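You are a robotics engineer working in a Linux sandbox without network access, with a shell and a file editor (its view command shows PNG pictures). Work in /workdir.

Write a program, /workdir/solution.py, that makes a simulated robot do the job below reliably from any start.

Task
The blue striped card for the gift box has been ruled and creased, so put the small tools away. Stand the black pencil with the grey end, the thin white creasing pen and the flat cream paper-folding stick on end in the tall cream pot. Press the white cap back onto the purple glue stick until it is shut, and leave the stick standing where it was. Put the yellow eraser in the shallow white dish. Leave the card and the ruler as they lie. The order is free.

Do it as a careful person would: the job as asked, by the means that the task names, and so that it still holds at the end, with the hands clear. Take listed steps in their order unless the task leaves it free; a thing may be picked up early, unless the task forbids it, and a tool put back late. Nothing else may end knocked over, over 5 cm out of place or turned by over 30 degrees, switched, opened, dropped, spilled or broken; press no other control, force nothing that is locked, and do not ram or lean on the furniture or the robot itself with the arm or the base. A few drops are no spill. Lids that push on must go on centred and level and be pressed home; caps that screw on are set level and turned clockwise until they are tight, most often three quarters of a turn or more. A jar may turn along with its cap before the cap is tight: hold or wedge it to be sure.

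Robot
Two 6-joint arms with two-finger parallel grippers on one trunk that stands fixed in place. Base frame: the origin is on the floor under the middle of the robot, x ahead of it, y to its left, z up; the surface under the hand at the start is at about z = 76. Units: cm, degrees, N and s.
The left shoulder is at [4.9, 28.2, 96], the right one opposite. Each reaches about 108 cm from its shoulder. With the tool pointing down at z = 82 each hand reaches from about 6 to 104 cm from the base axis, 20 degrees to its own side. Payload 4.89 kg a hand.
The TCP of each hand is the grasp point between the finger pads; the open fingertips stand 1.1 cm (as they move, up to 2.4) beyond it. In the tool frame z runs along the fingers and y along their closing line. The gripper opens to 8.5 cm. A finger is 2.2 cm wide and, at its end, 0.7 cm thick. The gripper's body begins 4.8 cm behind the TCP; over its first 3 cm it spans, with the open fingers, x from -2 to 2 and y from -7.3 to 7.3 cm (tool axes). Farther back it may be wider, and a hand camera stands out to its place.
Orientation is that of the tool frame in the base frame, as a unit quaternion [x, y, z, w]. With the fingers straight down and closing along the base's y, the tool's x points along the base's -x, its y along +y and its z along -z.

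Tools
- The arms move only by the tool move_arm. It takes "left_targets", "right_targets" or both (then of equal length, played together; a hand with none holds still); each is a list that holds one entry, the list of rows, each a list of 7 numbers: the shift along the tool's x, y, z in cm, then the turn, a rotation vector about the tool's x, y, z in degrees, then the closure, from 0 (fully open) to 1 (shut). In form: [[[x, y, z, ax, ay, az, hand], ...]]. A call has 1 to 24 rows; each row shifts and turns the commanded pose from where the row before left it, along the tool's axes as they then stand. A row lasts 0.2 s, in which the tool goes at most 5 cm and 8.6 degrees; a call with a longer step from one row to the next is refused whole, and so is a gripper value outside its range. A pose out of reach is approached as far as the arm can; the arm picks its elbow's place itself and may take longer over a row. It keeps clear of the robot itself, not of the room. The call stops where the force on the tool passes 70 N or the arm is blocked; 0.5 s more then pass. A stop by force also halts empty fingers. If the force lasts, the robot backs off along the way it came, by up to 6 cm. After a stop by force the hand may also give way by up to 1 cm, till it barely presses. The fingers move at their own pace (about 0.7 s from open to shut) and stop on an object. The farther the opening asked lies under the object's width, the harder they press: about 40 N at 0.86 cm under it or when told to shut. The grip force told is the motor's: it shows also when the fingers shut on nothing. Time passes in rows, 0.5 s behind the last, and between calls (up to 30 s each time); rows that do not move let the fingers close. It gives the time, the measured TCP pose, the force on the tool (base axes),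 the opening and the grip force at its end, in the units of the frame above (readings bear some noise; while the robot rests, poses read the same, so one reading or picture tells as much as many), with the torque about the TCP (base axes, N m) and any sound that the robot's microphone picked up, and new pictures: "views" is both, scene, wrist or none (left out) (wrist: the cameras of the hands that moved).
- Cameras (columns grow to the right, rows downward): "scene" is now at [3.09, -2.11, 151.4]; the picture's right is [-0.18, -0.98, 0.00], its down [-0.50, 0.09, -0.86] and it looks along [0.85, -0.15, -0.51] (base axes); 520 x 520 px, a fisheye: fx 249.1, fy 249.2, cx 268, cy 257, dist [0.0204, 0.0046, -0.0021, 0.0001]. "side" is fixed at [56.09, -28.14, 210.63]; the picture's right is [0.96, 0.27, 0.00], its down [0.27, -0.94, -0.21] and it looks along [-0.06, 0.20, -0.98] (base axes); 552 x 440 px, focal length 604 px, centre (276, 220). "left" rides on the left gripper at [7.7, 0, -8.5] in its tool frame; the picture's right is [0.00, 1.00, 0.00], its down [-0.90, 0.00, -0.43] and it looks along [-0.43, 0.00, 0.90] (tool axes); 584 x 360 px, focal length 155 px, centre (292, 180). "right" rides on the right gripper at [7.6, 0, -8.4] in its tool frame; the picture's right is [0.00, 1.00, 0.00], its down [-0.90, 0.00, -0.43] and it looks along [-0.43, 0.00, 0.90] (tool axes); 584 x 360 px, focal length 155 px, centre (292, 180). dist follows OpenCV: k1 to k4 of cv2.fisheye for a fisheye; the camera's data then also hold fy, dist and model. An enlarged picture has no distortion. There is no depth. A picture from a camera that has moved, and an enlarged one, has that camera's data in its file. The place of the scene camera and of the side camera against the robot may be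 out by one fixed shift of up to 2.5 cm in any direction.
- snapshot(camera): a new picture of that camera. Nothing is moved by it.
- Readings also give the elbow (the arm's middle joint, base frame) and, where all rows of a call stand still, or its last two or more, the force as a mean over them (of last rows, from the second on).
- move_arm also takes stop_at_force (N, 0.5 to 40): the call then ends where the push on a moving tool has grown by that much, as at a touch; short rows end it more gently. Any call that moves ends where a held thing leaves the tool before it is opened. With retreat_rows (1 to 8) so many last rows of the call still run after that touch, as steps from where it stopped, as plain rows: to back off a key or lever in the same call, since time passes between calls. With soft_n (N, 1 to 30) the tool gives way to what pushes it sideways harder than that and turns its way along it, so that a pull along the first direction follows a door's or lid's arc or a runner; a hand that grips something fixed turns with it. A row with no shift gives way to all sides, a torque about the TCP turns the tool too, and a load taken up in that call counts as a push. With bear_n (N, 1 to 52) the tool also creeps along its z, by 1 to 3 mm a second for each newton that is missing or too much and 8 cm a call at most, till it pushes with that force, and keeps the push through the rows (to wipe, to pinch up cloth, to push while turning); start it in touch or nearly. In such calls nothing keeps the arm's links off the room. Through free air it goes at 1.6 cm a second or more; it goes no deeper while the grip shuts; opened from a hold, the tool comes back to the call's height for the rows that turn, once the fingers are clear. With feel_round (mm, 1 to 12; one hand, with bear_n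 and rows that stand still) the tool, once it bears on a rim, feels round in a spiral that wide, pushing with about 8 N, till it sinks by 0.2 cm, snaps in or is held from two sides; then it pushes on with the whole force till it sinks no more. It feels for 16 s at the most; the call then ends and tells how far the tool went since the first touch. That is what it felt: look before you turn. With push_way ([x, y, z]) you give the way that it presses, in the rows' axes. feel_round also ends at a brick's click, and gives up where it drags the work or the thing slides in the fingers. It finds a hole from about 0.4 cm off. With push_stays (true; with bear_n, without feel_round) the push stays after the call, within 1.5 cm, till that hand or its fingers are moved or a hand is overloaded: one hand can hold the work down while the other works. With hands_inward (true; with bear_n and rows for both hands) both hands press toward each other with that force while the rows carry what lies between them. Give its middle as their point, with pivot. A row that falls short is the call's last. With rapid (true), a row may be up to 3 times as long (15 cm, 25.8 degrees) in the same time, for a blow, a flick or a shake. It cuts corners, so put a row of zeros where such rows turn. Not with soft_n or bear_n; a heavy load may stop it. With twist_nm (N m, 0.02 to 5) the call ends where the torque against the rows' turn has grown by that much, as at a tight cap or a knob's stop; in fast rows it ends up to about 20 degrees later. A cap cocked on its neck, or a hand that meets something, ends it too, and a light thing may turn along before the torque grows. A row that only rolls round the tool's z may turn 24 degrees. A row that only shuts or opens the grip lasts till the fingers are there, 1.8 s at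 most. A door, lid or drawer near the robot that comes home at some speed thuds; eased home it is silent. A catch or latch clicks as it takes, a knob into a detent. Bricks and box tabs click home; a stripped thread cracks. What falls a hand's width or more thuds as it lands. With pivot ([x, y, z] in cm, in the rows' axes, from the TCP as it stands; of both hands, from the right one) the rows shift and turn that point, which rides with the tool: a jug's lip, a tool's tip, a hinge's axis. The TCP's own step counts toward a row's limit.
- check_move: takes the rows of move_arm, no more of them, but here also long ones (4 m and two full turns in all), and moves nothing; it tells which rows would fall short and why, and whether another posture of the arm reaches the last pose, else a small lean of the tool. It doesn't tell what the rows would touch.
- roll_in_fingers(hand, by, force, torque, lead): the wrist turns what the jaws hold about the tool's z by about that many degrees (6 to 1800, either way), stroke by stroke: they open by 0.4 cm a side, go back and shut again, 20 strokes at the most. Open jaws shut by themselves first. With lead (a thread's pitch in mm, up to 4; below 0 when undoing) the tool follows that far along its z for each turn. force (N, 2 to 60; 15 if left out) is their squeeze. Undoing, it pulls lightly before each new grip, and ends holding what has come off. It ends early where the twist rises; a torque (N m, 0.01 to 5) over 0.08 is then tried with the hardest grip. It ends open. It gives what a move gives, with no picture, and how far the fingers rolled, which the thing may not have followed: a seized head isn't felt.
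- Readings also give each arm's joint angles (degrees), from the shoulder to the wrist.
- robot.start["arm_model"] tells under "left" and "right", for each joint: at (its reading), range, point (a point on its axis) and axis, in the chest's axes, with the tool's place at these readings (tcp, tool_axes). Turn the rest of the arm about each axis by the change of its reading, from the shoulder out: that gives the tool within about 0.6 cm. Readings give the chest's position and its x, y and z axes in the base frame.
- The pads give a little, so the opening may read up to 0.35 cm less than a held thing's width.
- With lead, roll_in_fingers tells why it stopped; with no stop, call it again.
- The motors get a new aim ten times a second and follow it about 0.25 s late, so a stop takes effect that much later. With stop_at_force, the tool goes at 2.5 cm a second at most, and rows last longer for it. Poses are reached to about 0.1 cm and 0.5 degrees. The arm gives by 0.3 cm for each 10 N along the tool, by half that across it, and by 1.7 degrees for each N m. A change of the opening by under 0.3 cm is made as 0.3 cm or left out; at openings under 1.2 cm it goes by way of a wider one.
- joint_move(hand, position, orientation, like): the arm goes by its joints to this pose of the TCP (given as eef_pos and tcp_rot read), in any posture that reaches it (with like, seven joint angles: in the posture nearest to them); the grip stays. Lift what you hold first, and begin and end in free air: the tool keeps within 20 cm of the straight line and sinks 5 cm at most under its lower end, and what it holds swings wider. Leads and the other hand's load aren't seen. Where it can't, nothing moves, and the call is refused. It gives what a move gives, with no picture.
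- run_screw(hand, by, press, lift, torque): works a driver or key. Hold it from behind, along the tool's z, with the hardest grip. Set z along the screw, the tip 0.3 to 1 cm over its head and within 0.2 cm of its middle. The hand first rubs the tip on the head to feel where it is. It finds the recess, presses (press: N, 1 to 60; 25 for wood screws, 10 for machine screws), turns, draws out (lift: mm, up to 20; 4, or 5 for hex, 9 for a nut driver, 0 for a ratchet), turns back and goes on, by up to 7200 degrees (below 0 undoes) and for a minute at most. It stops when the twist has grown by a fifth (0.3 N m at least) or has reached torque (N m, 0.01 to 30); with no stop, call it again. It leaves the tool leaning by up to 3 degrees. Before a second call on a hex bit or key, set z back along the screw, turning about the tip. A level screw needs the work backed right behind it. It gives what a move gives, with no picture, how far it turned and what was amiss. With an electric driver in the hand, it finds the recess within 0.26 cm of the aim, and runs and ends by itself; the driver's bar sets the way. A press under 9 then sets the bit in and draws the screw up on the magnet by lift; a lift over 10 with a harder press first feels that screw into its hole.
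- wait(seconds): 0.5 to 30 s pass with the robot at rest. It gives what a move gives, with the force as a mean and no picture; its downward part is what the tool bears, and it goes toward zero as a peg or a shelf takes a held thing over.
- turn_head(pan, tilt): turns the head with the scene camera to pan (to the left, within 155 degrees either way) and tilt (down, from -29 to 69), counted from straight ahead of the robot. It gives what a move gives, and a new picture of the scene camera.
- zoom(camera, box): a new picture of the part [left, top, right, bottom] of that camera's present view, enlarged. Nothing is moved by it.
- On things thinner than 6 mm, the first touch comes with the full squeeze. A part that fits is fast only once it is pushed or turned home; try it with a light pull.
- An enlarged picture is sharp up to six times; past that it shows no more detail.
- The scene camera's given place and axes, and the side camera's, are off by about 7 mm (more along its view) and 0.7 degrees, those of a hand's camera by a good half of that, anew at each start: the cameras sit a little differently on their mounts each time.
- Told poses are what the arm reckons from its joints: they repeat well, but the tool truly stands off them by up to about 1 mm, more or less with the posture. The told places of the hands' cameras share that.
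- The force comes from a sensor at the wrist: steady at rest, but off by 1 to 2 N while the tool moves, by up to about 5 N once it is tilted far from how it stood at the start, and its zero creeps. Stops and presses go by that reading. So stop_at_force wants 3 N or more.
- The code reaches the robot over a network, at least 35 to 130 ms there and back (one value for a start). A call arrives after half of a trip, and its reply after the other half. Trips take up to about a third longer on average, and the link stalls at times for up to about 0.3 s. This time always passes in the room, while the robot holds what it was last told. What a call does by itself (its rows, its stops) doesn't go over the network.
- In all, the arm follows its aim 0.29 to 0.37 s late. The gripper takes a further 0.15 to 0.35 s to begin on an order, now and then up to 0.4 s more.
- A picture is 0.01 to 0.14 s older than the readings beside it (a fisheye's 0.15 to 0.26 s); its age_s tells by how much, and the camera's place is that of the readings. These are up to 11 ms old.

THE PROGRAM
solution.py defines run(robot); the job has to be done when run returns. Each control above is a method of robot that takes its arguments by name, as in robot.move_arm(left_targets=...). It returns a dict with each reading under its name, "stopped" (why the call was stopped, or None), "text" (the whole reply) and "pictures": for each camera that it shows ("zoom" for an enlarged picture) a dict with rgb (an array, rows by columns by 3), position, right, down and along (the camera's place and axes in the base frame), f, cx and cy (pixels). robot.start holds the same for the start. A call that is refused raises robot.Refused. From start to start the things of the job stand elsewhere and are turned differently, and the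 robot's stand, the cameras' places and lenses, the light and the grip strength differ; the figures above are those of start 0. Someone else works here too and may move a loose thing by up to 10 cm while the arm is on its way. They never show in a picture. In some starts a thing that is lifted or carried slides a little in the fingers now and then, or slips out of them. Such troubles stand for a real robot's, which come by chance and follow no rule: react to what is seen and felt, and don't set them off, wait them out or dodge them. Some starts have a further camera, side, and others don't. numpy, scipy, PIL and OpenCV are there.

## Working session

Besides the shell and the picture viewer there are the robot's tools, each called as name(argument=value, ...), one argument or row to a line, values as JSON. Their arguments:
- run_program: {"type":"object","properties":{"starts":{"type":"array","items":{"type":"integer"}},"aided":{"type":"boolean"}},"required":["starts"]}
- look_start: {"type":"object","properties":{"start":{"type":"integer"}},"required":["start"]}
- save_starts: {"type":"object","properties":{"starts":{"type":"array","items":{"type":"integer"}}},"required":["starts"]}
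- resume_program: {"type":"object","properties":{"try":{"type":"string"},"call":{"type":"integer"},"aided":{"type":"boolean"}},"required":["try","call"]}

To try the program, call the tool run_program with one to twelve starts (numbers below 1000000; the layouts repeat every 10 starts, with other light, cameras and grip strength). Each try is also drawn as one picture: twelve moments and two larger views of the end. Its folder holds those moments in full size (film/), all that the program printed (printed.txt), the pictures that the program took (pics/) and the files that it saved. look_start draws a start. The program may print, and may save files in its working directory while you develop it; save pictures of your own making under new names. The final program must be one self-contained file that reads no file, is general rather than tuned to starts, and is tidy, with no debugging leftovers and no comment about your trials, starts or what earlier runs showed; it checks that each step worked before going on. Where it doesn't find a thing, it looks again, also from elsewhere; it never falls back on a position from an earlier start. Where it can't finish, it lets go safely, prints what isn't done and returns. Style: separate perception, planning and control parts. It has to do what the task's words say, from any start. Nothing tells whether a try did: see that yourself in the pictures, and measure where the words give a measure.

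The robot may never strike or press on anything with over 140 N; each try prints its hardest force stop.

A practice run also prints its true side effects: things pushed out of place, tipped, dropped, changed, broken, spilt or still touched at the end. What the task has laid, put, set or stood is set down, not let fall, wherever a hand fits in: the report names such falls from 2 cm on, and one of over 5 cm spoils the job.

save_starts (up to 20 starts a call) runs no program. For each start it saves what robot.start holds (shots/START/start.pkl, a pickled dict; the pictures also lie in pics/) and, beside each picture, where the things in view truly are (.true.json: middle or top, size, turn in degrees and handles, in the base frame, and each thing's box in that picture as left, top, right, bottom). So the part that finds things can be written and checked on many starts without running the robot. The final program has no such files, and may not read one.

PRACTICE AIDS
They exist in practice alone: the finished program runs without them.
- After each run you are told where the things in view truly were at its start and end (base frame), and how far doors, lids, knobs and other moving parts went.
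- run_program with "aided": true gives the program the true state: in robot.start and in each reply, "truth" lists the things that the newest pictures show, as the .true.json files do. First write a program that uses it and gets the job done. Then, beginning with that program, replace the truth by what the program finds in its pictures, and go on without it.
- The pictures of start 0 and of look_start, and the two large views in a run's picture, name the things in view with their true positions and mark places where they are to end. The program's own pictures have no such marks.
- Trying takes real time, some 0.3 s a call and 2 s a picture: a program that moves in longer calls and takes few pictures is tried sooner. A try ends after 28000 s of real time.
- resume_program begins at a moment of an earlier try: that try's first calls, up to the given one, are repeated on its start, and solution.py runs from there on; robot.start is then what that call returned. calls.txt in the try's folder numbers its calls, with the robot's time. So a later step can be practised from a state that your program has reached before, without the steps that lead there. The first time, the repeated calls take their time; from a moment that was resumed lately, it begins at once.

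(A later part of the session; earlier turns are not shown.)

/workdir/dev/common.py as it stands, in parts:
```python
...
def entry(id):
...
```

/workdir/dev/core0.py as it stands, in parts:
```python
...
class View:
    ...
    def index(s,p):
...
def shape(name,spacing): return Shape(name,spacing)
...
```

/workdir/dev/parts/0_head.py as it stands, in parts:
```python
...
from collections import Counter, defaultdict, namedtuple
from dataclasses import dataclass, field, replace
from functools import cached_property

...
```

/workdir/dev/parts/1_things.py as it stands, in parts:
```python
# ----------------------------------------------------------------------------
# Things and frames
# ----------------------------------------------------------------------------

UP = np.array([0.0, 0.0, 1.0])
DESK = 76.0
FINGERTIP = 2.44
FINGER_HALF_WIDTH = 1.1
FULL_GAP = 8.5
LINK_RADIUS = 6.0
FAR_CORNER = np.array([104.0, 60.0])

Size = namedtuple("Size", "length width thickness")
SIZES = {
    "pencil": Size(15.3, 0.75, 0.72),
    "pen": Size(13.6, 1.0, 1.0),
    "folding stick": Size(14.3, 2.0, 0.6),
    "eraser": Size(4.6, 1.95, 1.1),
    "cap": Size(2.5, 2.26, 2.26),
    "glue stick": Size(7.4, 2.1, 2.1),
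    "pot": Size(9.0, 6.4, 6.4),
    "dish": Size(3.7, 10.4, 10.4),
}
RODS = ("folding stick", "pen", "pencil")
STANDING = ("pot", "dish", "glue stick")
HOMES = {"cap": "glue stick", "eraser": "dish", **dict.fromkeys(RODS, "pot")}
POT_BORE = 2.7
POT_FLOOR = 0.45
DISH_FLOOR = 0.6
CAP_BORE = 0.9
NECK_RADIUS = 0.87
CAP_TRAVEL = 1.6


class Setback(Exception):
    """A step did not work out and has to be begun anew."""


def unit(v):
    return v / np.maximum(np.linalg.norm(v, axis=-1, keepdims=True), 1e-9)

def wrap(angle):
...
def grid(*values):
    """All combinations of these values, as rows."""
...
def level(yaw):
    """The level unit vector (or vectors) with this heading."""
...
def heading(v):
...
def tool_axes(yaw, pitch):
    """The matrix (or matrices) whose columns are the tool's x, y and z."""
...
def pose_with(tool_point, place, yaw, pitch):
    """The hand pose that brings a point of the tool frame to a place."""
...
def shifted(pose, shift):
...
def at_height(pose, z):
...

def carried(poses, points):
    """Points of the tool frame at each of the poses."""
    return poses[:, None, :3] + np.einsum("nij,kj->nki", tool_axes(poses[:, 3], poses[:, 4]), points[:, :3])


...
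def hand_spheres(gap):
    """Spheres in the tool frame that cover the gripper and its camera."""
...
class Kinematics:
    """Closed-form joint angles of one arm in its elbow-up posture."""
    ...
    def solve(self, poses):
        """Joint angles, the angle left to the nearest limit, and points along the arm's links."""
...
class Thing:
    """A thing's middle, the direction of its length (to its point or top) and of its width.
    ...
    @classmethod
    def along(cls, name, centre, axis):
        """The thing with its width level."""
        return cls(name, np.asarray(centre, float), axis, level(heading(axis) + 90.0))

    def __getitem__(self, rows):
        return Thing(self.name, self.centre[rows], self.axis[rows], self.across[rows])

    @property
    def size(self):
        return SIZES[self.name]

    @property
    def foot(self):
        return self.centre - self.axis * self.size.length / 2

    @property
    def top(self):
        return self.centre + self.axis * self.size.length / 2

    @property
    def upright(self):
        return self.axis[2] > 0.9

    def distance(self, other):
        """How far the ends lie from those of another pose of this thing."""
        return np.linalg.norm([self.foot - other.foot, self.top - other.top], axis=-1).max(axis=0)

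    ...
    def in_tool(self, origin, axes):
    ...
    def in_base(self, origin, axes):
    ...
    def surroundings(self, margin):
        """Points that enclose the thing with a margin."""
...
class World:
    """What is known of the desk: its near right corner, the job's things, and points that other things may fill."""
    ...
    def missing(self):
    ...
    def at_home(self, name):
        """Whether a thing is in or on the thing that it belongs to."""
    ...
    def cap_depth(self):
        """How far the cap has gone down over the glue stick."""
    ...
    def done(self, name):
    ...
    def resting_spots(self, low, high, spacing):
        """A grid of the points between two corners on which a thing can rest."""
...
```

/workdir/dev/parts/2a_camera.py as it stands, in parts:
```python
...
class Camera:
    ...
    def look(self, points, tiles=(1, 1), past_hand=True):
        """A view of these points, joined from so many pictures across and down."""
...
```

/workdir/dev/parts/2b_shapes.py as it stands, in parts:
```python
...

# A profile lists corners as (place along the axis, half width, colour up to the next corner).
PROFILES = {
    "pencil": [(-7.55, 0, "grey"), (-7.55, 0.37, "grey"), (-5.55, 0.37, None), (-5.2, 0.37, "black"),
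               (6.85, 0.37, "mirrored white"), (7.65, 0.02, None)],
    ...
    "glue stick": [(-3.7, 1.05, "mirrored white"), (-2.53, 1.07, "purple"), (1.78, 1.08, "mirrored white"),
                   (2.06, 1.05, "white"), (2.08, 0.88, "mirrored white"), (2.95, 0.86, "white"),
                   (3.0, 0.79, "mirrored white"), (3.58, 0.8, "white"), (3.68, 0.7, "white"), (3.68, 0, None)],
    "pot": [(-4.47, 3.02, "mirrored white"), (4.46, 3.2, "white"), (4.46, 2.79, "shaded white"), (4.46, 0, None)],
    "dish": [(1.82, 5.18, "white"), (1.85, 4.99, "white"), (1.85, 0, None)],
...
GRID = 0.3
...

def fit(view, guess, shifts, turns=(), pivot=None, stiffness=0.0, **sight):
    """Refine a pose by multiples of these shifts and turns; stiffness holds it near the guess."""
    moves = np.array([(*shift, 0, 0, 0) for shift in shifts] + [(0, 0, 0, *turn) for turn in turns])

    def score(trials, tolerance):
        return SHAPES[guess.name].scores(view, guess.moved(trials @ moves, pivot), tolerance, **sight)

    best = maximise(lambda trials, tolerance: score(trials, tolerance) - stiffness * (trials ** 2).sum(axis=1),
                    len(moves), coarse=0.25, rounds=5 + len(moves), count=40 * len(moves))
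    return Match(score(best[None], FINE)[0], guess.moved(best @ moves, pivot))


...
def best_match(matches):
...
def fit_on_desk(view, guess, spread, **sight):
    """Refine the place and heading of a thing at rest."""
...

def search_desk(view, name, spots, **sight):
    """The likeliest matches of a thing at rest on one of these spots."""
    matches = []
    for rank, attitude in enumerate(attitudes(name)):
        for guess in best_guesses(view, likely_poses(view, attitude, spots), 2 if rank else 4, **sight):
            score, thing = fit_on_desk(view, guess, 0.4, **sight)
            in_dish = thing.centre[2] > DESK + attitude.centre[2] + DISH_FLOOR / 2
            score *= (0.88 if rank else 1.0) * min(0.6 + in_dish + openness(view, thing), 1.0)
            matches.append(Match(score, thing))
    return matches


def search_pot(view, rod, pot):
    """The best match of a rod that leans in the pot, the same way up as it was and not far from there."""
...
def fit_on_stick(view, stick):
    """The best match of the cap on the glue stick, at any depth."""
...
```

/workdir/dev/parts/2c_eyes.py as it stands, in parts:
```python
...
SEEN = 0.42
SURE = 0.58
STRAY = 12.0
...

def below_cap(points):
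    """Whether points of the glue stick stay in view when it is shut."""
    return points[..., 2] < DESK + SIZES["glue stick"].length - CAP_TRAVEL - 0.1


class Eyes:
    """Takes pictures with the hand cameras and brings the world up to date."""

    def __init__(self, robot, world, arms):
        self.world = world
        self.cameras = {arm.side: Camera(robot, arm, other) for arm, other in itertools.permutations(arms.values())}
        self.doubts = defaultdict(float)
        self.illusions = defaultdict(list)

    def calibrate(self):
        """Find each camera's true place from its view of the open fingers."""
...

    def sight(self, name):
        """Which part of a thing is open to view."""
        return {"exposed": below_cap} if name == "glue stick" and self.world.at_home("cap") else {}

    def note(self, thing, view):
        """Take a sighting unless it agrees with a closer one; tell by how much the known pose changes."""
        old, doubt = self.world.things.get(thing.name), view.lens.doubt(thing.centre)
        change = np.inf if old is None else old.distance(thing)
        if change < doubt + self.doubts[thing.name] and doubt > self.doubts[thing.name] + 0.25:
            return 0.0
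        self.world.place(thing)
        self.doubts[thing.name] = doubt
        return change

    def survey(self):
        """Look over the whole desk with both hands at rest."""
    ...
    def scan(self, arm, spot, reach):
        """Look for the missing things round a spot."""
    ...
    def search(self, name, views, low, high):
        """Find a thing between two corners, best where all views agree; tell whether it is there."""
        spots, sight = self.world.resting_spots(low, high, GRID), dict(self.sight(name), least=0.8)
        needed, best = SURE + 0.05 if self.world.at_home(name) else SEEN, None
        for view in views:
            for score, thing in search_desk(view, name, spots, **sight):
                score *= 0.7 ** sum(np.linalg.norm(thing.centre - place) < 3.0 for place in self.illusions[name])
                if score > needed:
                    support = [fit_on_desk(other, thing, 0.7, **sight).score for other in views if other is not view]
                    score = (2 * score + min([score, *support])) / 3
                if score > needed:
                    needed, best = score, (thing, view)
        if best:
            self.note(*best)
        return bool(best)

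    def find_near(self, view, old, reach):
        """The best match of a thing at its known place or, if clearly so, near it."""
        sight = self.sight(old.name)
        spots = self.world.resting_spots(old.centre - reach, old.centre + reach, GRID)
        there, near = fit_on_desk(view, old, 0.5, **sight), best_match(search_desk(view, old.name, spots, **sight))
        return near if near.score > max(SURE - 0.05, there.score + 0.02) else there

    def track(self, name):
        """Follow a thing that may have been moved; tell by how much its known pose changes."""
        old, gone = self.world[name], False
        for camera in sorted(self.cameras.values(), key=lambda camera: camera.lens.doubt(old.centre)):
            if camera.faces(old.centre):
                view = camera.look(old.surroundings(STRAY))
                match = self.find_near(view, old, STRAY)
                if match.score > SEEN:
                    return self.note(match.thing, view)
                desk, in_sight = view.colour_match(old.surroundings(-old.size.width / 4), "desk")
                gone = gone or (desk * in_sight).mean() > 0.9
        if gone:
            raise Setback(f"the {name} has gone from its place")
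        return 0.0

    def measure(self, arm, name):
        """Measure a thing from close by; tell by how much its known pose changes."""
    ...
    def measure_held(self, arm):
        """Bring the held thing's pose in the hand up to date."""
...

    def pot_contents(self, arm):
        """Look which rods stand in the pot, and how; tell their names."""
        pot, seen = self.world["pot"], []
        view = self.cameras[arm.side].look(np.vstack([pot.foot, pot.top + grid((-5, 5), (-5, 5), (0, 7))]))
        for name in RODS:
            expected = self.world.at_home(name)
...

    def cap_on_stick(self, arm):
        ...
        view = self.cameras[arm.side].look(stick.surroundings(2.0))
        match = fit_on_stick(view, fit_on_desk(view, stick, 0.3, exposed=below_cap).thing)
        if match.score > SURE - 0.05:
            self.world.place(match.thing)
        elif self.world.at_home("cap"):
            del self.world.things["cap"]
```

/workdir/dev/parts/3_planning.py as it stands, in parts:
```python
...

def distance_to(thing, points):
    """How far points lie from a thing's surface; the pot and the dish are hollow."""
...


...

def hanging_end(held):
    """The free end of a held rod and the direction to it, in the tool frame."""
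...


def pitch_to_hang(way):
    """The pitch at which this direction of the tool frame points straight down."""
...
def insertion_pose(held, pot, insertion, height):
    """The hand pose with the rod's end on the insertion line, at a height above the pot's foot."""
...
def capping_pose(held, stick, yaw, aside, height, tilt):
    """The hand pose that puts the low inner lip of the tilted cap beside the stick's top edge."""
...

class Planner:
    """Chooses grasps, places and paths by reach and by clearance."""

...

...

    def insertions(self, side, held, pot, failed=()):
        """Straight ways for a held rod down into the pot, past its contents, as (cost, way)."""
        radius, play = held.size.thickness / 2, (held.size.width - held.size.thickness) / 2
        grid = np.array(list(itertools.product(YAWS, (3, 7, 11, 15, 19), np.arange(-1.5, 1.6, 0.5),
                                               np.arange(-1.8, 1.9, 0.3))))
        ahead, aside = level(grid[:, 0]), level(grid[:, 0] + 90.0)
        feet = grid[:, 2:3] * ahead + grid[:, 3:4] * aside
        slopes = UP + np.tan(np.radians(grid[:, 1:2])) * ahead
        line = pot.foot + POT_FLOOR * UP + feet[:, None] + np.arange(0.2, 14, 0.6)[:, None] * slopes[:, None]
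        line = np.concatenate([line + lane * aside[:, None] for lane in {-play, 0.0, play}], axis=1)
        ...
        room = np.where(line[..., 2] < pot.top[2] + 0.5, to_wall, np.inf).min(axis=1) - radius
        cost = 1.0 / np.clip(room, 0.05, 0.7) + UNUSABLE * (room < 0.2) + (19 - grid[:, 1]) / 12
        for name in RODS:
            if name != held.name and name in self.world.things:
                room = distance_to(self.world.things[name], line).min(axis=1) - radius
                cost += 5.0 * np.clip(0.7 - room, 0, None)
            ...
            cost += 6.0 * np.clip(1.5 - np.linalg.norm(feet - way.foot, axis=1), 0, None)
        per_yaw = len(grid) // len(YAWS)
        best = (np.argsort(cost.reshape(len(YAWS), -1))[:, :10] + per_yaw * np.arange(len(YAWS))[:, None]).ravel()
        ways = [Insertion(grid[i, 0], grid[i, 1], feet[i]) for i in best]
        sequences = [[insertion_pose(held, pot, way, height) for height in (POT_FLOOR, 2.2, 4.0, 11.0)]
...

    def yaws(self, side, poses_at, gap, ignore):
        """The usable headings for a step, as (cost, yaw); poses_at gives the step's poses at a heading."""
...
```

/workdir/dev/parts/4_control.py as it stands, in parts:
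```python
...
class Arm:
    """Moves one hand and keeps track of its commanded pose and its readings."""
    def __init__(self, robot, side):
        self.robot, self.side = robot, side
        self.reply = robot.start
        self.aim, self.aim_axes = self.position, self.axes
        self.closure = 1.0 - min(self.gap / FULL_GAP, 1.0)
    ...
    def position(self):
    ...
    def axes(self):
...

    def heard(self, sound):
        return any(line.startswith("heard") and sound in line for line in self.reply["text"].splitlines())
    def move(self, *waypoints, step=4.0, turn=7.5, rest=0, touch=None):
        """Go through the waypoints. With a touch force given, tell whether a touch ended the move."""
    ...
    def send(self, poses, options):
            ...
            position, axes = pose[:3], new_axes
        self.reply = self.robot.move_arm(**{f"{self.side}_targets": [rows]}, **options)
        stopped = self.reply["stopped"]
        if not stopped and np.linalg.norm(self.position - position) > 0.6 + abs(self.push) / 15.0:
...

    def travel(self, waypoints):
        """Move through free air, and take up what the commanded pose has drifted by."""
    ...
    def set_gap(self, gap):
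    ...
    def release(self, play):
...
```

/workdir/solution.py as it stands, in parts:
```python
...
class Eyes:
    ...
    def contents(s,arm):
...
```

```bash
cd /workdir/dev; python - <<'E'
s=open('parts/2b_shapes.py').read()
a=s.index('                   (2.06, 1.05, "white")'); b=s.index('    "pot": [')
s=s[:a]+'                   (2.06, 1.05, None)],\n'+s[b:]
s=s.replace("colour up to the next corner).\n","colour up to the next corner).\n# The glue stick's ends at its collar, so that it suits the stick both open and shut.\n")
open('parts/2b_shapes.py','w').write(s)
s=open('parts/2c_eyes.py').read()
a=s.index('def below_cap'); b=s.index('class Eyes'); s=s[:a]+s[b:]
a=s.index('    def sight('); b=s.index('    def note('); s=s[:a]+s[b:]
s=s.replace('''        spots, sight = self.world.resting_spots(low, high, GRID), dict(self.sight(name), least=0.8)
''','''        spots = self.world.resting_spots(low, high, GRID)
''').replace("search_desk(view, name, spots, **sight)","search_desk(view, name, spots, least=0.8)").replace("fit_on_desk(other, thing, 0.7, **sight)","fit_on_desk(other, thing, 0.7)")
s=s.replace("        sight = self.sight(old.name)\n","").replace(", **sight)",")").replace(", exposed=below_cap","")
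s=s.replace('''        if match.score > SURE - 0.05:
            self.world.place(match.thing)
        elif''','''        if match.score > SURE:
            self.world.place(match.thing)
        elif''')
open('parts/2c_eyes.py','w').write(s)

p=open('parts/3_planning.py').read()
dist=p[p.index('def distance_to'):p.index('def carried')]
poses=p[p.index('def hanging_end'):p.index('class Planner')]
ins=p[p.index('    def insertions'):p.index('    def yaws')]
ins=ins.replace('''        grid = np.array(list(itertools.product(YAWS, (3, 7, 11, 15, 19), np.arange(-1.5, 1.6, 0.5),
                                               np.arange(-1.8, 1.9, 0.3))))
        ahead, aside = level(grid[:, 0]), level(grid[:, 0] + 90.0)
        feet = grid[:, 2:3] * ahead + grid[:, 3:4] * aside
        slopes = UP + np.tan(np.radians(grid[:, 1:2])) * ahead
''','''        yaws, leans, forth, lanes = grid(YAWS, (3, 7, 11, 15, 19), np.arange(-1.5, 1.6, 0.5),
                                         np.arange(-1.8, 1.9, 0.3)).T
        ahead, aside = level(yaws), level(yaws + 90.0)
        feet = forth[:, None] * ahead + lanes[:, None] * aside
        slopes = UP + np.tan(np.radians(leans))[:, None] * ahead
''').replace("grid[:, 1]","leans").replace("len(grid)","len(yaws)").replace("grid[i, 0], grid[i, 1]","yaws[i], leans[i]").replace("name in self.world.things:","self.world.at_home(name):").replace("self.world.things[name]","self.world[name]")
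open('parts/3_planning.py','w').write('''# ----------------------------------------------------------------------------
# Planning
# ----------------------------------------------------------------------------

HOVER = 4.0
POT_ENTRY = 11.0
OVERHANG = 6.0
REST = {"left": np.array([42.0, 30.0, 128.0, 0.0, -22.0]),
        "right": np.array([42.0, -30.0, 128.0, 0.0, -22.0])}
YAWS = np.arange(-180.0, 180.0, 15.0)
UNUSABLE = 1e3

Grasp = namedtuple("Grasp", "side pose gap held")
Insertion = namedtuple("Insertion", "yaw lean foot")


'''+dist+poses+'''def resting_pose(held, spot, yaw, pitch):
    """The hand pose in which the held thing rests on a spot."""
    return pose_with(held.centre, spot + UP * held.extent(UP @ tool_axes(yaw, pitch)) / 2, yaw, pitch)


def adjusted(grasp, thing):
    """The pose of a grasp on a thing whose place has been measured anew."""
    planned = tool_axes(*grasp.pose[3:]) @ grasp.held.axis
    turn = wrap(2 * (heading(thing.axis) - heading(planned))) / 2 if abs(thing.axis[2]) < 0.5 else 0.0
    return pose_with(grasp.held.centre, thing.centre, grasp.pose[3] + turn, grasp.pose[4])


def rod_grasps(rod):
    """Poses that take a rod by one end, so that it can hang down from the raised hand, with their costs."""
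    for sense, (pitch, cost) in itertools.product((1, -1), ((20, 0.0), (12, 0.7), (4, 2.5))):
        by_point = sense < 0 and rod.name != "folding stick"
        inset = {"pen": 2.5, "pencil": 2.2}[rod.name] if by_point else 1.5
        place = rod.centre - sense * rod.axis * (rod.size.length / 2 - inset)
        yaw, corner = heading(-sense * rod.axis), [-FINGER_HALF_WIDTH, 0, FINGERTIP]
        yield pose_with(corner, np.r_[place[:2], DESK + 0.1], yaw, pitch), cost + 0.8 * by_point + 0.3 * (sense < 0)


def eraser_grasps(eraser):
    for turn, pitch in itertools.product((0, 90, 180, 270), (0, -15, 15, -30, 30)):
        place = np.r_[eraser.centre[:2], DESK + 0.25 + FINGER_HALF_WIDTH * abs(np.sin(np.radians(pitch)))]
        pose = pose_with([0, 0, FINGERTIP], place, heading(eraser.axis) + turn, pitch)
        yield pose, abs(pitch) / 10 + turn % 180 / 30


def cap_grasps(cap):
    """Poses that take an upright cap clear of its rim, and any other so that it can be given a quarter turn."""
    if cap.upright:
        return [(pose_with([0, 0, FINGERTIP], cap.foot + 0.75 * UP, yaw, 0), 0.0) for yaw in YAWS]
    turned = [(heading(cap.axis), 45), (heading(-cap.axis), -45)] if cap.axis[2] > -0.5 else grid(YAWS, (45, -45))
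    return [(pose_with([0, 0, FINGERTIP - 0.3], cap.centre, yaw, pitch), 0.0) for yaw, pitch in turned]


GRASPS = {"cap": cap_grasps, "eraser": eraser_grasps, **dict.fromkeys(RODS, rod_grasps)}


class Planner:
    """Chooses grasps, places and paths by reach and by clearance."""

    def __init__(self, world, arms):
        self.world, self.arms = world, arms
        self.failed_grasps = []
        self.resting = {arm.side: other.kinematics.spheres(REST[other.side], 2.5)
                        for arm, other in itertools.permutations(arms.values())}

    def clearance(self, side, poses, gap, held=None, ignore=()):
        """For each pose: the joint angles, their slack, and the free room round hand, load and arm."""
        joints, slack, links = self.arms[side].kinematics.solve(poses)
        spheres = hand_spheres(gap) if held is None else np.vstack([hand_spheres(gap), held.spheres()])
        points = np.concatenate([carried(poses, spheres), links], axis=1)
        radii = np.r_[spheres[:, 3], np.full(links.shape[1], LINK_RADIUS)]
        bulky = radii > 1.2
        room = np.where(bulky, points[..., 2] - DESK, np.inf)
        room[:, len(spheres):] -= SIZES["pot"].length
        room = np.minimum(room, points[..., 1] - self.world.corner[1] + OVERHANG)
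        for name, thing in self.world.things.items():
            if name not in ignore:
                room = np.minimum(room, distance_to(thing, points))
        for *centre, radius in self.resting[side][self.resting[side][:, 3] > 4.0]:
            room[:, bulky] = np.minimum(room[:, bulky], np.linalg.norm(points[:, bulky] - centre, axis=-1) - radius)
        return joints, slack, (room - radii).min(axis=1)

    def costs(self, side, sequences, gap, ignore=()):
        """The cost of each sequence of poses: low where it is easy to reach and well clear."""
        sequences = np.array(sequences)
        poses = sequences.reshape(-1, 5)
        joints, slack, room = self.clearance(side, poses, gap, ignore=ignore)
        cost = (3.0 / np.clip(room, 0.1, 4.0) + 30.0 / np.clip(slack, 1.0, 30.0) + np.abs(joints[:, 5]) / 300.0
                + self.clutter_cost(poses, gap) + UNUSABLE * ((slack < 4.0) | (room < 0.1)))
        return cost.reshape(sequences.shape[:2]).max(axis=1)

    def clutter_cost(self, poses, gap):
        """A cost for coming near places that other things may fill."""
        spheres = hand_spheres(gap)
        room = cKDTree(self.world.clutter).query(carried(poses, spheres), distance_upper_bound=6.0)[0]
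        return 2.0 * np.clip(1.5 - (room - spheres[:, 3]).min(axis=1), 0, 2.5)

    def grasps(self, thing):
        """The usable grasps of a thing as (cost, grasp), the best first."""
        poses, extra = map(np.array, zip(*GRASPS[thing.name](thing)))
        holds = [thing.in_tool(pose[:3], tool_axes(*pose[3:])) for pose in poses]
        widths = np.round([held.extent(np.array([0, 1, 0])) for held in holds], 1)
        sequences = poses[:, None] + np.outer((0, HOVER, 2 * HOVER), np.r_[UP, 0, 0])
        extra = extra + 3.0 * self.hidden(thing, sequences[:, 1])
        found = []
        for side, width, (play, tight) in itertools.product(self.arms, set(widths), ((1.8, 0.0), (0.8, 1.0))):
            costs = self.costs(side, sequences, width + play, ignore=[thing.name]) + extra + tight
            for failed in self.failed_grasps:
                alike = np.linalg.norm(poses[:, :3] - failed.pose[:3], axis=1) < 2.5
                costs += 1.5 * (alike & (np.abs(wrap(poses[:, 3] - failed.pose[3])) < 40)) * (1 + (side == failed.side))
            found += [(costs[i], Grasp(side, poses[i], width + play, holds[i]))
                      for i in np.flatnonzero((widths == width) & (costs < UNUSABLE))]
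        return sorted(found, key=lambda entry: entry[0])

    def hidden(self, thing, poses):
        """The share of a thing that others hide from the hand camera in each pose."""
        eyes = carried(poses, np.array([[7.7, 0, -8.5]]))[:, None]
        sight = eyes + np.linspace(0, 1, 20)[:, None] * (np.linspace(thing.foot, thing.top, 5)[:, None] - eyes)
        blocked = np.zeros(sight.shape[:2], bool)
        for name in set(STANDING) & set(self.world.things) - {thing.name}:
            blocked |= distance_to(self.world[name], sight).min(axis=2) < 1.2
        return blocked.mean(axis=1)

    def best_grasp(self, thing, onward):
        """The grasp that costs least together with the best of the ways that onward(side, held) lists."""
        lowest, best, counts = UNUSABLE, None, Counter()
        for cost, grasp in self.grasps(thing):
            counts[grasp.side] += 1
            cost += 0.7 * self.at_rest(grasp.side)
            if cost < lowest and (counts[grasp.side] <= 3 or best is None):
                cost += min((entry[0] for entry in onward(grasp.side, grasp.held)), default=UNUSABLE)
                if cost < lowest:
                    lowest, best = cost, grasp
        if best is None:
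            raise Setback(f"there is no way to grasp the {thing.name}")
        return best

'''+ins+'''    def yaws(self, side, poses_at, gap, ignore=(), in_view=None):
        """The usable headings for a step, as (cost, yaw); poses_at gives the step's poses at a heading."""
        sequences = np.array([poses_at(yaw) for yaw in YAWS])
        costs = self.costs(side, sequences, gap, ignore) + np.abs(wrap(YAWS - self.arms[side].pose[3])) / 200.0
        if in_view is not None:
            costs += 4.0 * self.hidden(in_view, sequences[:, 0])
        return [(costs[i], YAWS[i]) for i in np.argsort(costs) if costs[i] < UNUSABLE]

    def viewpoint(self, sides, point, beyond, in_view=None):
        """The best side and pose for a hand that points down, this far beyond a point from its camera."""
        def poses_at(yaw):
            return [np.r_[point + beyond * level(yaw), yaw, 0.0]]

        options = [(cost + 0.7 * self.at_rest(side), side, yaw)
                   for side in sides for cost, yaw in self.yaws(side, poses_at, FULL_GAP, in_view=in_view)]
        if not options:
            raise Setback("there is no place to look from")
        _, side, yaw = min(options)
        return side, poses_at(yaw)[0]

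    def first_reachable(self, side, options, pose_of):
        """The first of the (cost, option) pairs to whose pose there is a path."""
        for _, option in options[:60]:
            if self.path(side, pose_of(option)):
                return option
        raise Setback(f"the {side} hand has no way to where its load belongs")

    def at_rest(self, side):
        return np.linalg.norm(self.arms[side].pose[:3] - REST[side][:3]) < 1.0

    def path(self, side, goal):
        """Waypoints up, across and down to the goal; none if no such path is clear."""
        arm = self.arms[side]
        start, gap = arm.pose, max(arm.gap, FULL_GAP * (1 - arm.closure))
        ends = self.clearance(side, np.array([start, goal]), gap, arm.held)[2]
        turn = wrap(goal[3] - start[3])
        roomy = np.r_[60.0, np.sign(REST[side][1]) * 12.0]
        heights = [21, 28, 34, 16, 13] if arm.held is None else [11, 14, 18, 22, 28, 34]
        if np.linalg.norm(goal[:2] - start[:2]) < 2.5 and abs(turn) < 20.0:
            heights.insert(0, 0)
        for detour, height, turn in itertools.product((False, True), heights, (turn, turn - np.copysign(360.0, turn))):
            end = np.r_[goal[:3], start[3] + turn, goal[4]]
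            top = max(DESK + height, min(start[2], end[2]))
            across = [at_height(start, max(top, start[2])), at_height(end, max(top, end[2]))]
            if detour:
                across[1:1] = [np.r_[roomy, top, start[3], 0.0], np.r_[roomy, top, end[3], 0.0]]
            waypoints = np.array([start, *across, end])
            legs = [np.linspace(a, b, 2 + int(np.linalg.norm((b - a) / [1.5, 1.5, 1.5, 6, 6])))
                    for a, b in zip(waypoints, waypoints[1:])]
            poses = np.vstack(legs)
            joints, slack, room = self.clearance(side, poses, gap, arm.held)
            from_ends = np.linalg.norm(poses[:, None, :3] - waypoints[[0, -1], :3], axis=-1)
            needed = np.minimum(2.0, (ends - 0.3 + 0.2 * from_ends).min(axis=1))
            needed[:len(legs[0])] = min(0.3, ends[0] - 0.1)
            needed[-len(legs[-1]):] = min(0.3, ends[1] - 0.1)
            if np.all(room >= needed) and slack[1:].min() > 2.0 and np.abs(np.diff(joints, axis=0)).max() < 25.0:
                return list(waypoints[1:])
        return []


''')
s=open('parts/1_things.py').read()
s=s.replace('''    def distance(self, other):''','''    def extent(self, direction):
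        """How far the thing reaches along a direction."""
        along, across, through = np.abs([self.axis, self.across, np.cross(self.axis, self.across)] @ direction)
        return along * self.size.length + np.hypot(across * self.size.width, through * self.size.thickness)

    def distance(self, other):''')
open('parts/1_things.py','w').write(s)

s=open('parts/4_control.py').read()
s=s.replace('''class Setback(Exception):
    """A step did not work out and has to be begun anew."""


''','')
s=s.replace('''        self.reply = robot.start
''','''        self.kinematics = Kinematics(robot.start["arm_model"][side], np.array(robot.start["chest position"]))
        self.reply = robot.start
''')
s=s.replace('''    def heard(self, sound):''','''    @property
    def load(self):
        """The held thing in the base frame."""
        return self.held.in_base(self.position, self.axes)

    def to_base(self, points):
        return self.position + np.asarray(points) @ self.axes.T

    def heard(self, sound):''')
s=s.replace('''        self.reply = self.robot.move_arm(**{f"{self.side}_targets": [rows]}, **options)
''','''        self.command(self.robot.move_arm, **{f"{self.side}_targets": [rows]}, **options)
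''')
s=s.replace('''    def travel(self''','''    def command(self, control, **arguments):
        try:
            self.reply = control(**arguments)
        except self.robot.Refused as refusal:
            raise Setback(f"the {self.side} arm refused: {refusal}") from refusal

    def swing_to(self, pose):
        """Go to a pose in free air by the joints, into the posture that the planner counts on."""
        joints = np.insert(self.kinematics.solve(pose[None])[0][0], 2, 0.0)
        self.command(self.robot.joint_move, hand=self.side, position=pose[:3].tolist(), like=joints.tolist(),
                     orientation=Rotation.from_matrix(tool_axes(*pose[3:])).as_quat().tolist())
        self.aim, self.aim_axes = self.position, self.axes

    def travel(self''')
open('parts/4_control.py','w').write(s+'\n')
open('parts/5_job.py','w').write('''# ----------------------------------------------------------------------------
# The job
# ----------------------------------------------------------------------------

ROUNDS = 3
ATTEMPTS = 4
SCANS = 2
AS_PLANNED = 0.6
SCAN_SPOTS = grid((50, 82), (-35, 0, 35), [DESK])

# The height of the hand, and how far it stands beyond a thing, to look into or onto it.
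VIEWPOINTS = {"pot": (21.0, 4.0), "dish": (13.0, 4.0), "glue stick": (15.0, -2.0)}

# The cap hooks its low lip over the stick's neck, rights itself and slides down: (aside, height, tilt).
HOOKING = [(0.5, -0.2, 20), (-0.2, -0.2, 20), (-0.2, -0.2, 10), (-0.2, -0.2, 0), (-0.1, -0.7, 0), (0.0, -1.15, 0)]


def tries(failure, count=6):
    """Count the turns of a loop that breaks off as soon as one of them works."""
    yield from range(count)
    raise Setback(failure)


class Job:
    """Runs the steps, checks each of them and mends what went wrong."""

    def __init__(self, robot):
        self.world = World()
        self.arms = {side: Arm(robot, side) for side in REST}
        self.eyes = Eyes(robot, self.world, self.arms)
        self.planner = Planner(self.world, self.arms)
        self.grasp = None
        self.scans = 0

    def run(self):
        """Do the job; tell the names of the things that are not where they belong."""
        steps = {"cap": self.shut_glue, "eraser": self.put_in_dish, **dict.fromkeys(RODS, self.stand_in_pot)}
        self.rest_both()
        self.eyes.calibrate()
        self.take_stock()
        for _ in range(ROUNDS):
            if self.undone():
                for name in self.undone():
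                    self.persist(steps[name], name)
                self.take_stock()
        return self.undone()

    def undone(self):
        return [name for name in HOMES if not self.world.done(name)]

    def persist(self, step, name):
        for _ in range(ATTEMPTS):
            if self.world.done(name) or {name, HOMES[name]} & set(self.world.missing()):
                return
            try:
                self.grasp = None
                step(name)
            except Setback as setback:
                print(f"Setback with the {name}: {setback}.")
                self.recover()

    # Moving about and looking

    def go(self, arm, goal, watch=None):
        """Travel to a goal; tell whether the watched thing and the tall ones near it are where they were planned."""
        self.rest(next(other for other in self.arms.values() if other is not arm))
        if arm.held is None and not self.planner.path(arm.side, goal):
            self.rest(arm)
        path = self.planner.path(arm.side, goal)
        if not path:
            raise Setback(f"the {arm.side} arm has no clear path")
        for stretch in [path[:-1], path[-1:]] if watch and path[-2][2] - goal[2] > 5.0 else [path]:
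            arm.travel(stretch)
            if watch and self.anything_moved(arm, watch):
                return False
        return True

    def anything_moved(self, arm, *watched):
        near = [name for name, thing in self.world.things.items()
                if name in STANDING and np.linalg.norm((thing.centre - arm.position)[:2]) < 2 * STRAY]
        return max([self.eyes.track(name) for name in sorted({*watched, *near})], default=0.0) > AS_PLANNED

    def rest(self, arm):
        """Bring a hand to its place above the desk, from where it sees all of it."""
        if self.planner.at_rest(arm.side):
            return
        path = self.planner.path(arm.side, REST[arm.side])
        with suppress(Setback):
            arm.travel(path or [at_height(arm.pose, max(arm.pose[2], DESK + 28.0))])
        if not self.planner.at_rest(arm.side):
            arm.swing_to(REST[arm.side])

    def rest_both(self):
        for arm in sorted(self.arms.values(), key=lambda arm: arm.pose[2]):
            self.rest(arm)
            arm.set_gap(FULL_GAP)

    def take_stock(self):
        """Survey the desk, and look for what is missing where it belongs and then from lower down."""
        self.rest_both()
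        self.eyes.survey()
        for home in {HOMES[name] for name in self.world.missing() if name in HOMES}:
            with suppress(Setback):
                self.inspect(home, self.arms)
        self.scans += bool(self.world.missing())
        for spot in SCAN_SPOTS:
            if self.world.missing() and self.scans <= SCANS:
                with suppress(Setback):
                    side, pose = self.planner.viewpoint(self.arms, spot + 25.0 * UP, 6.0)
                    self.go(self.arms[side], pose)
                    self.eyes.scan(self.arms[side], spot, 24.0)

    def inspect(self, home, sides):
        """Measure the pot, the dish or the glue stick from above, with what is in it or on it."""
        height, beyond = VIEWPOINTS[home]
        for _ in tries(f"the {home} does not stay put"):
            side, pose = self.planner.viewpoint(sides, self.world[home].foot + height * UP, beyond, self.world[home])
            arm = self.arms[side]
            self.go(arm, pose)
            if self.eyes.measure(arm, home) < 2.5:
                return self.eyes.contents(arm, home)

    # Taking and leaving things

    def pick(self, name, onward):
        """Take a thing with the hand and the grasp that suit the ways that onward(side, held) lists."""
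        for _ in tries(f"the {name} does not stay put"):
            grasp = self.grasp = self.planner.best_grasp(self.world[name], onward)
            arm = self.arms[grasp.side]
            arm.closure = 1 - grasp.gap / FULL_GAP
            if self.go(arm, shifted(grasp.pose, HOVER * UP), name) and self.eyes.measure(arm, name) < AS_PLANNED:
                break
        thing = self.world[name]
        pose = adjusted(grasp, thing)
        if arm.move(shifted(pose, (HOVER - 1.0) * UP), shifted(pose, 0.4 * UP), step=0.5, touch=4.0):
            raise Setback(f"the fingers met something above the {name}")
        if name in RODS:
            arm.move(shifted(pose, -0.6 * UP), step=0.12, touch=3.0)
            arm.move(shifted(arm.pose, 0.08 * UP))
        else:
            arm.move(pose, step=0.2, touch=4.0)
        arm.set_gap(0.0)
        if not EMPTY_GAP < arm.gap < thing.extent(arm.axes[:, 1]) + 0.45:
            arm.set_gap(grasp.gap)
            raise Setback(f"the fingers did not close on the {name}")
        arm.held = self.world.things.pop(name).in_tool(arm.position, arm.axes)
        arm.move(shifted(arm.pose, 3.0 * UP), step=1.0)
        self.check_held(arm)
        self.anything_moved(arm, *set(STANDING) & set(self.world.things))
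        return arm

    def check_held(self, arm, look=True):
        if arm.gap < EMPTY_GAP:
            raise Setback(f"the {arm.held.name} is no longer in the hand")
        if look and arm.held.name != "eraser":
            self.eyes.measure_held(arm)

    @staticmethod
    def lower(arm, pose):
        """Lower the load until it touches down; tell how far above the pose it did."""
        if not arm.move(shifted(pose, 1.0 * UP), step=0.5, touch=3.5):
            arm.move(shifted(pose, -0.6 * UP), step=0.15, touch=3.0)
        return arm.position[2] - pose[2]

    def leave(self, arm, play, retreat):
        """Open the fingers and draw the hand back."""
        self.world.place(arm.load)
        arm.release(play)
        arm.move(shifted(arm.pose, retreat), step=0.8)

    def recover(self):
        """Put back what a hand still holds, and see how things stand."""
        if self.grasp is not None:
            self.planner.failed_grasps.append(self.grasp)
            arm = self.arms[self.grasp.side]
            with suppress(Setback):
                arm.move(arm.pose, rest=3)
            if arm.held is not None and arm.gap > EMPTY_GAP:
                with suppress(Setback):
                    self.go(arm, shifted(self.grasp.pose, HOVER * UP))
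                with suppress(Setback):
                    self.lower(arm, at_height(arm.pose, self.grasp.pose[2]))
                    self.leave(arm, 1.0, HOVER * UP)
            arm.held = None
        self.take_stock()

    # The steps

    def stand_in_pot(self, name):
        def ways(side, held):
            return self.planner.insertions(side, held, self.world["pot"], blocked)

        def pose_at(height):
            return insertion_pose(arm.held, self.world["pot"], way, height)

        blocked = []
        if name in self.inspect("pot", [self.planner.best_grasp(self.world[name], ways).side]):
            return
        inspected = self.world["pot"]
        arm = self.pick(name, ways)
        for _ in tries(f"the {name} does not go down into the pot"):
            if inspected.distance(self.world["pot"]) > AS_PLANNED:
                self.inspect("pot", [arm.side])
                inspected = self.world["pot"]
            way = self.planner.first_reachable(arm.side, ways(arm.side, arm.held),
                                               partial(insertion_pose, arm.held, self.world["pot"], height=POT_ENTRY))
            if not self.go(arm, pose_at(POT_ENTRY), "pot"):
                continue
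            self.check_held(arm)
            if not arm.move(pose_at(POT_ENTRY - 1.0), pose_at(POT_FLOOR + 0.9), step=0.4, touch=3.0):
                arm.move(pose_at(POT_FLOOR - 1.0), step=0.15, touch=3.0)
            self.check_held(arm, look=False)
            on_floor = arm.position[2] < pose_at(POT_FLOOR + 1.3)[2]
            if self.eyes.track("pot") < 1.5:
                if on_floor:
                    break
                blocked.append(way)
            arm.move(insertion_pose(arm.held, inspected, way, POT_ENTRY), step=1.0)
        self.leave(arm, 0.8, -4.0 * arm.axes[:, 2])
        if name not in self.eyes.contents(arm, "pot") and name not in self.inspect("pot", [arm.side]):
            del self.world.things[name]
            raise Setback(f"the {name} does not show in the pot")

    def put_in_dish(self, name):
        def pose_at(held, yaw):
            normals = np.array([held.across, np.cross(held.axis, held.across)])
            down = max([*normals, *-normals], key=lambda normal: normal[2])
            return resting_pose(held, self.world["dish"].foot + DISH_FLOOR * UP, yaw, pitch_to_hang(down))

        def yaws(side, held):
            return self.planner.yaws(side, lambda yaw: [shifted(pose_at(held, yaw), rise * UP) for rise in (0, 4, 8)],
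                                     held.extent(np.array([0, 1, 0])) + 1.0, [name])

        arm = self.pick(name, yaws)
        for _ in tries(f"the {name} does not go down into the dish"):
            poses = [(cost, pose_at(arm.held, yaw)) for cost, yaw in yaws(arm.side, arm.held)]
            pose = self.planner.first_reachable(arm.side, poses, partial(shifted, shift=4.5 * UP))
            if self.go(arm, shifted(pose, 4.5 * UP), "dish"):
                self.check_held(arm)
                if self.lower(arm, pose) < 1.5 and self.eyes.track("dish") < 2.0:
                    break
                arm.move(shifted(pose, 4.5 * UP), step=1.5)
        self.leave(arm, 0.9, 6.0 * UP)
        if name not in self.eyes.contents(arm, "dish") and name not in self.inspect("dish", [arm.side]):
            del self.world.things[name]
            raise Setback(f"the {name} does not show in the dish")

    def shut_glue(self, name):
        if self.world.cap_depth() > 0.5:
            self.press_cap(self.arms)
        elif self.world[name].upright:
            self.fit_cap()
        else:
            self.turn_cap()

    def turn_cap(self):
        """Give a cap that lies on its side or upside down a quarter turn toward standing upright."""
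        def turned(held, yaw, pitch):
            return resting_pose(held, np.r_[cap.centre[:2], DESK], yaw, -pitch)

        def yaws(side, held):
            return [(0.0, None)]

        cap = self.world["cap"]
        arm = self.pick("cap", yaws)

    def fit_cap(self):
        def yaws(side, held):
            stick = self.world["glue stick"]
            stages = ((1.2, 1.5, 0), HOOKING[0], (0, -2.4, 0), (0, 6.0, 0))
            return self.planner.yaws(side, lambda yaw: [capping_pose(held, stick, yaw, *stage) for stage in stages],
                                     4.0, ["cap", "glue stick"], stick)

        def pose_at(yaw, stage=(1.2, 1.5, 0)):
            return capping_pose(arm.held, self.world["glue stick"], yaw, *stage)

        arm = self.pick("cap", yaws)
        for _ in tries("the cap does not go onto the glue stick"):
            yaw = self.planner.first_reachable(arm.side, yaws(arm.side, arm.held), pose_at)
            if not self.go(arm, pose_at(yaw), "glue stick"):
                continue
            self.check_held(arm)
            if self.eyes.measure(arm, "glue stick") > AS_PLANNED:
                continue
            above, home = pose_at(yaw), pose_at(yaw, (0, -CAP_TRAVEL, 0))
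            arm.move(pose_at(yaw, (0.5, 0.5, 20)), step=0.8, turn=4.0)
            for pose in [pose_at(yaw, stage) for stage in HOOKING]:
                if all(arm.move(pose, step=0.12, turn=1.3, touch=4.0) for _ in range(2)):
                    break
            if arm.position[2] < home[2] + 1.1 and self.eyes.track("glue stick") < 1.5:
                break
            arm.move(at_height(arm.pose, above[2]), step=0.3)
        arm.move(shifted(home, -0.8 * UP), step=0.1, rest=2)
        snapped = arm.heard("snap")
        arm.move(shifted(arm.pose, 0.5 * UP), step=0.3)
        self.leave(arm, 2.0, HOVER * UP)
        if "cap" not in self.eyes.contents(arm, "glue stick") and "cap" not in self.inspect("glue stick", [arm.side]):
            del self.world.things["cap"]
            raise Setback("the cap does not show on the glue stick")
        if not snapped and self.world.cap_depth() > 0.5:
            self.press_cap([arm.side])

    def press_cap(self, sides):
        """Press a seated cap home with the shut fingertips, and feel how high its top then stands."""
        for _ in tries("the glue stick does not stay put"):
            stick = self.world["glue stick"]
            side, pose = self.planner.viewpoint(sides, stick.top + (FINGERTIP + HOVER) * UP, 0.0, stick)
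            arm = self.arms[side]
            arm.closure = 1.0
            if self.go(arm, pose, "glue stick") and self.eyes.measure(arm, "glue stick") < AS_PLANNED:
                break
        top = self.world["glue stick"].top + (SIZES["cap"].length - CAP_TRAVEL) * UP
        shut = pose_with([0, 0, FINGERTIP], top, pose[3], 0.0)
        arm.move(shifted(shut, 2.0 * UP), rest=3)
        arm.move(shifted(shut, -1.5 * UP), step=0.12, touch=28.0)
        arm.move(shifted(shut, 1.0 * UP), step=0.3)
        proud = self.lower(arm, shut) + 0.1
        arm.move(pose, step=1.0)
        self.world.place(Thing.along("cap", top + (proud - SIZES["cap"].length / 2) * UP, UP))


def run(robot):
    job = Job(robot)
    try:
        job.run()
    except Setback as setback:
        print(f"Giving up: {setback}.")
    with suppress(Setback):
        job.rest_both()
    for name in job.undone():
        print(f"Not done: the {name} is not {'home on' if name == 'cap' else 'in'} the {HOMES[name]}.")
''')
s=open('parts/2c_eyes.py').read()
a=s.index('    def pot_contents')
s=s[:a]+'''    def contents(self, arm, home):
        """Look what is in the pot, in the dish or on the glue stick, and how; tell the names."""
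        thing, seen = self.world[home], []
        reach = np.vstack([thing.surroundings(2.0), thing.top + grid((-5, 5), (-5, 5), [7]) * (home == "pot")])
        view = self.cameras[arm.side].look(reach)
        for name in [name for name in HOMES if HOMES[name] == home]:
            expected = self.world.at_home(name)
            if home == "pot":
                guesses = [self.world[name]] if expected else [Thing.along(name, thing.top, way) for way in (UP, -UP)]
                match = best_match(search_pot(view, guess, thing) for guess in guesses)
            elif home == "dish":
                spots = self.world.resting_spots(thing.centre - 2.5, thing.centre + 2.5, GRID)
                match = best_match(search_desk(view, name, spots))
            else:
                match = fit_on_stick(view, fit_on_desk(view, thing, 0.3).thing)
            if match.score > (SEEN if expected and name != "cap" else SURE):
                self.world.place(match.thing)
                seen.append(name)
        return seen


'''
open('parts/2c_eyes.py','w').write(s)
s=open('parts/0_head.py').read()
s=s.replace("from dataclasses","from contextlib import suppress\nfrom dataclasses").replace("import cached_property","import cached_property, partial")
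open('parts/0_head.py','w').write(s)
s=open('parts/1_things.py').read()
s=s.replace("FULL_GAP = 8.5\n","FULL_GAP = 8.5\nEMPTY_GAP = 0.3\n")
open('parts/1_things.py','w').write(s)
E
```

```text
(no output)
```

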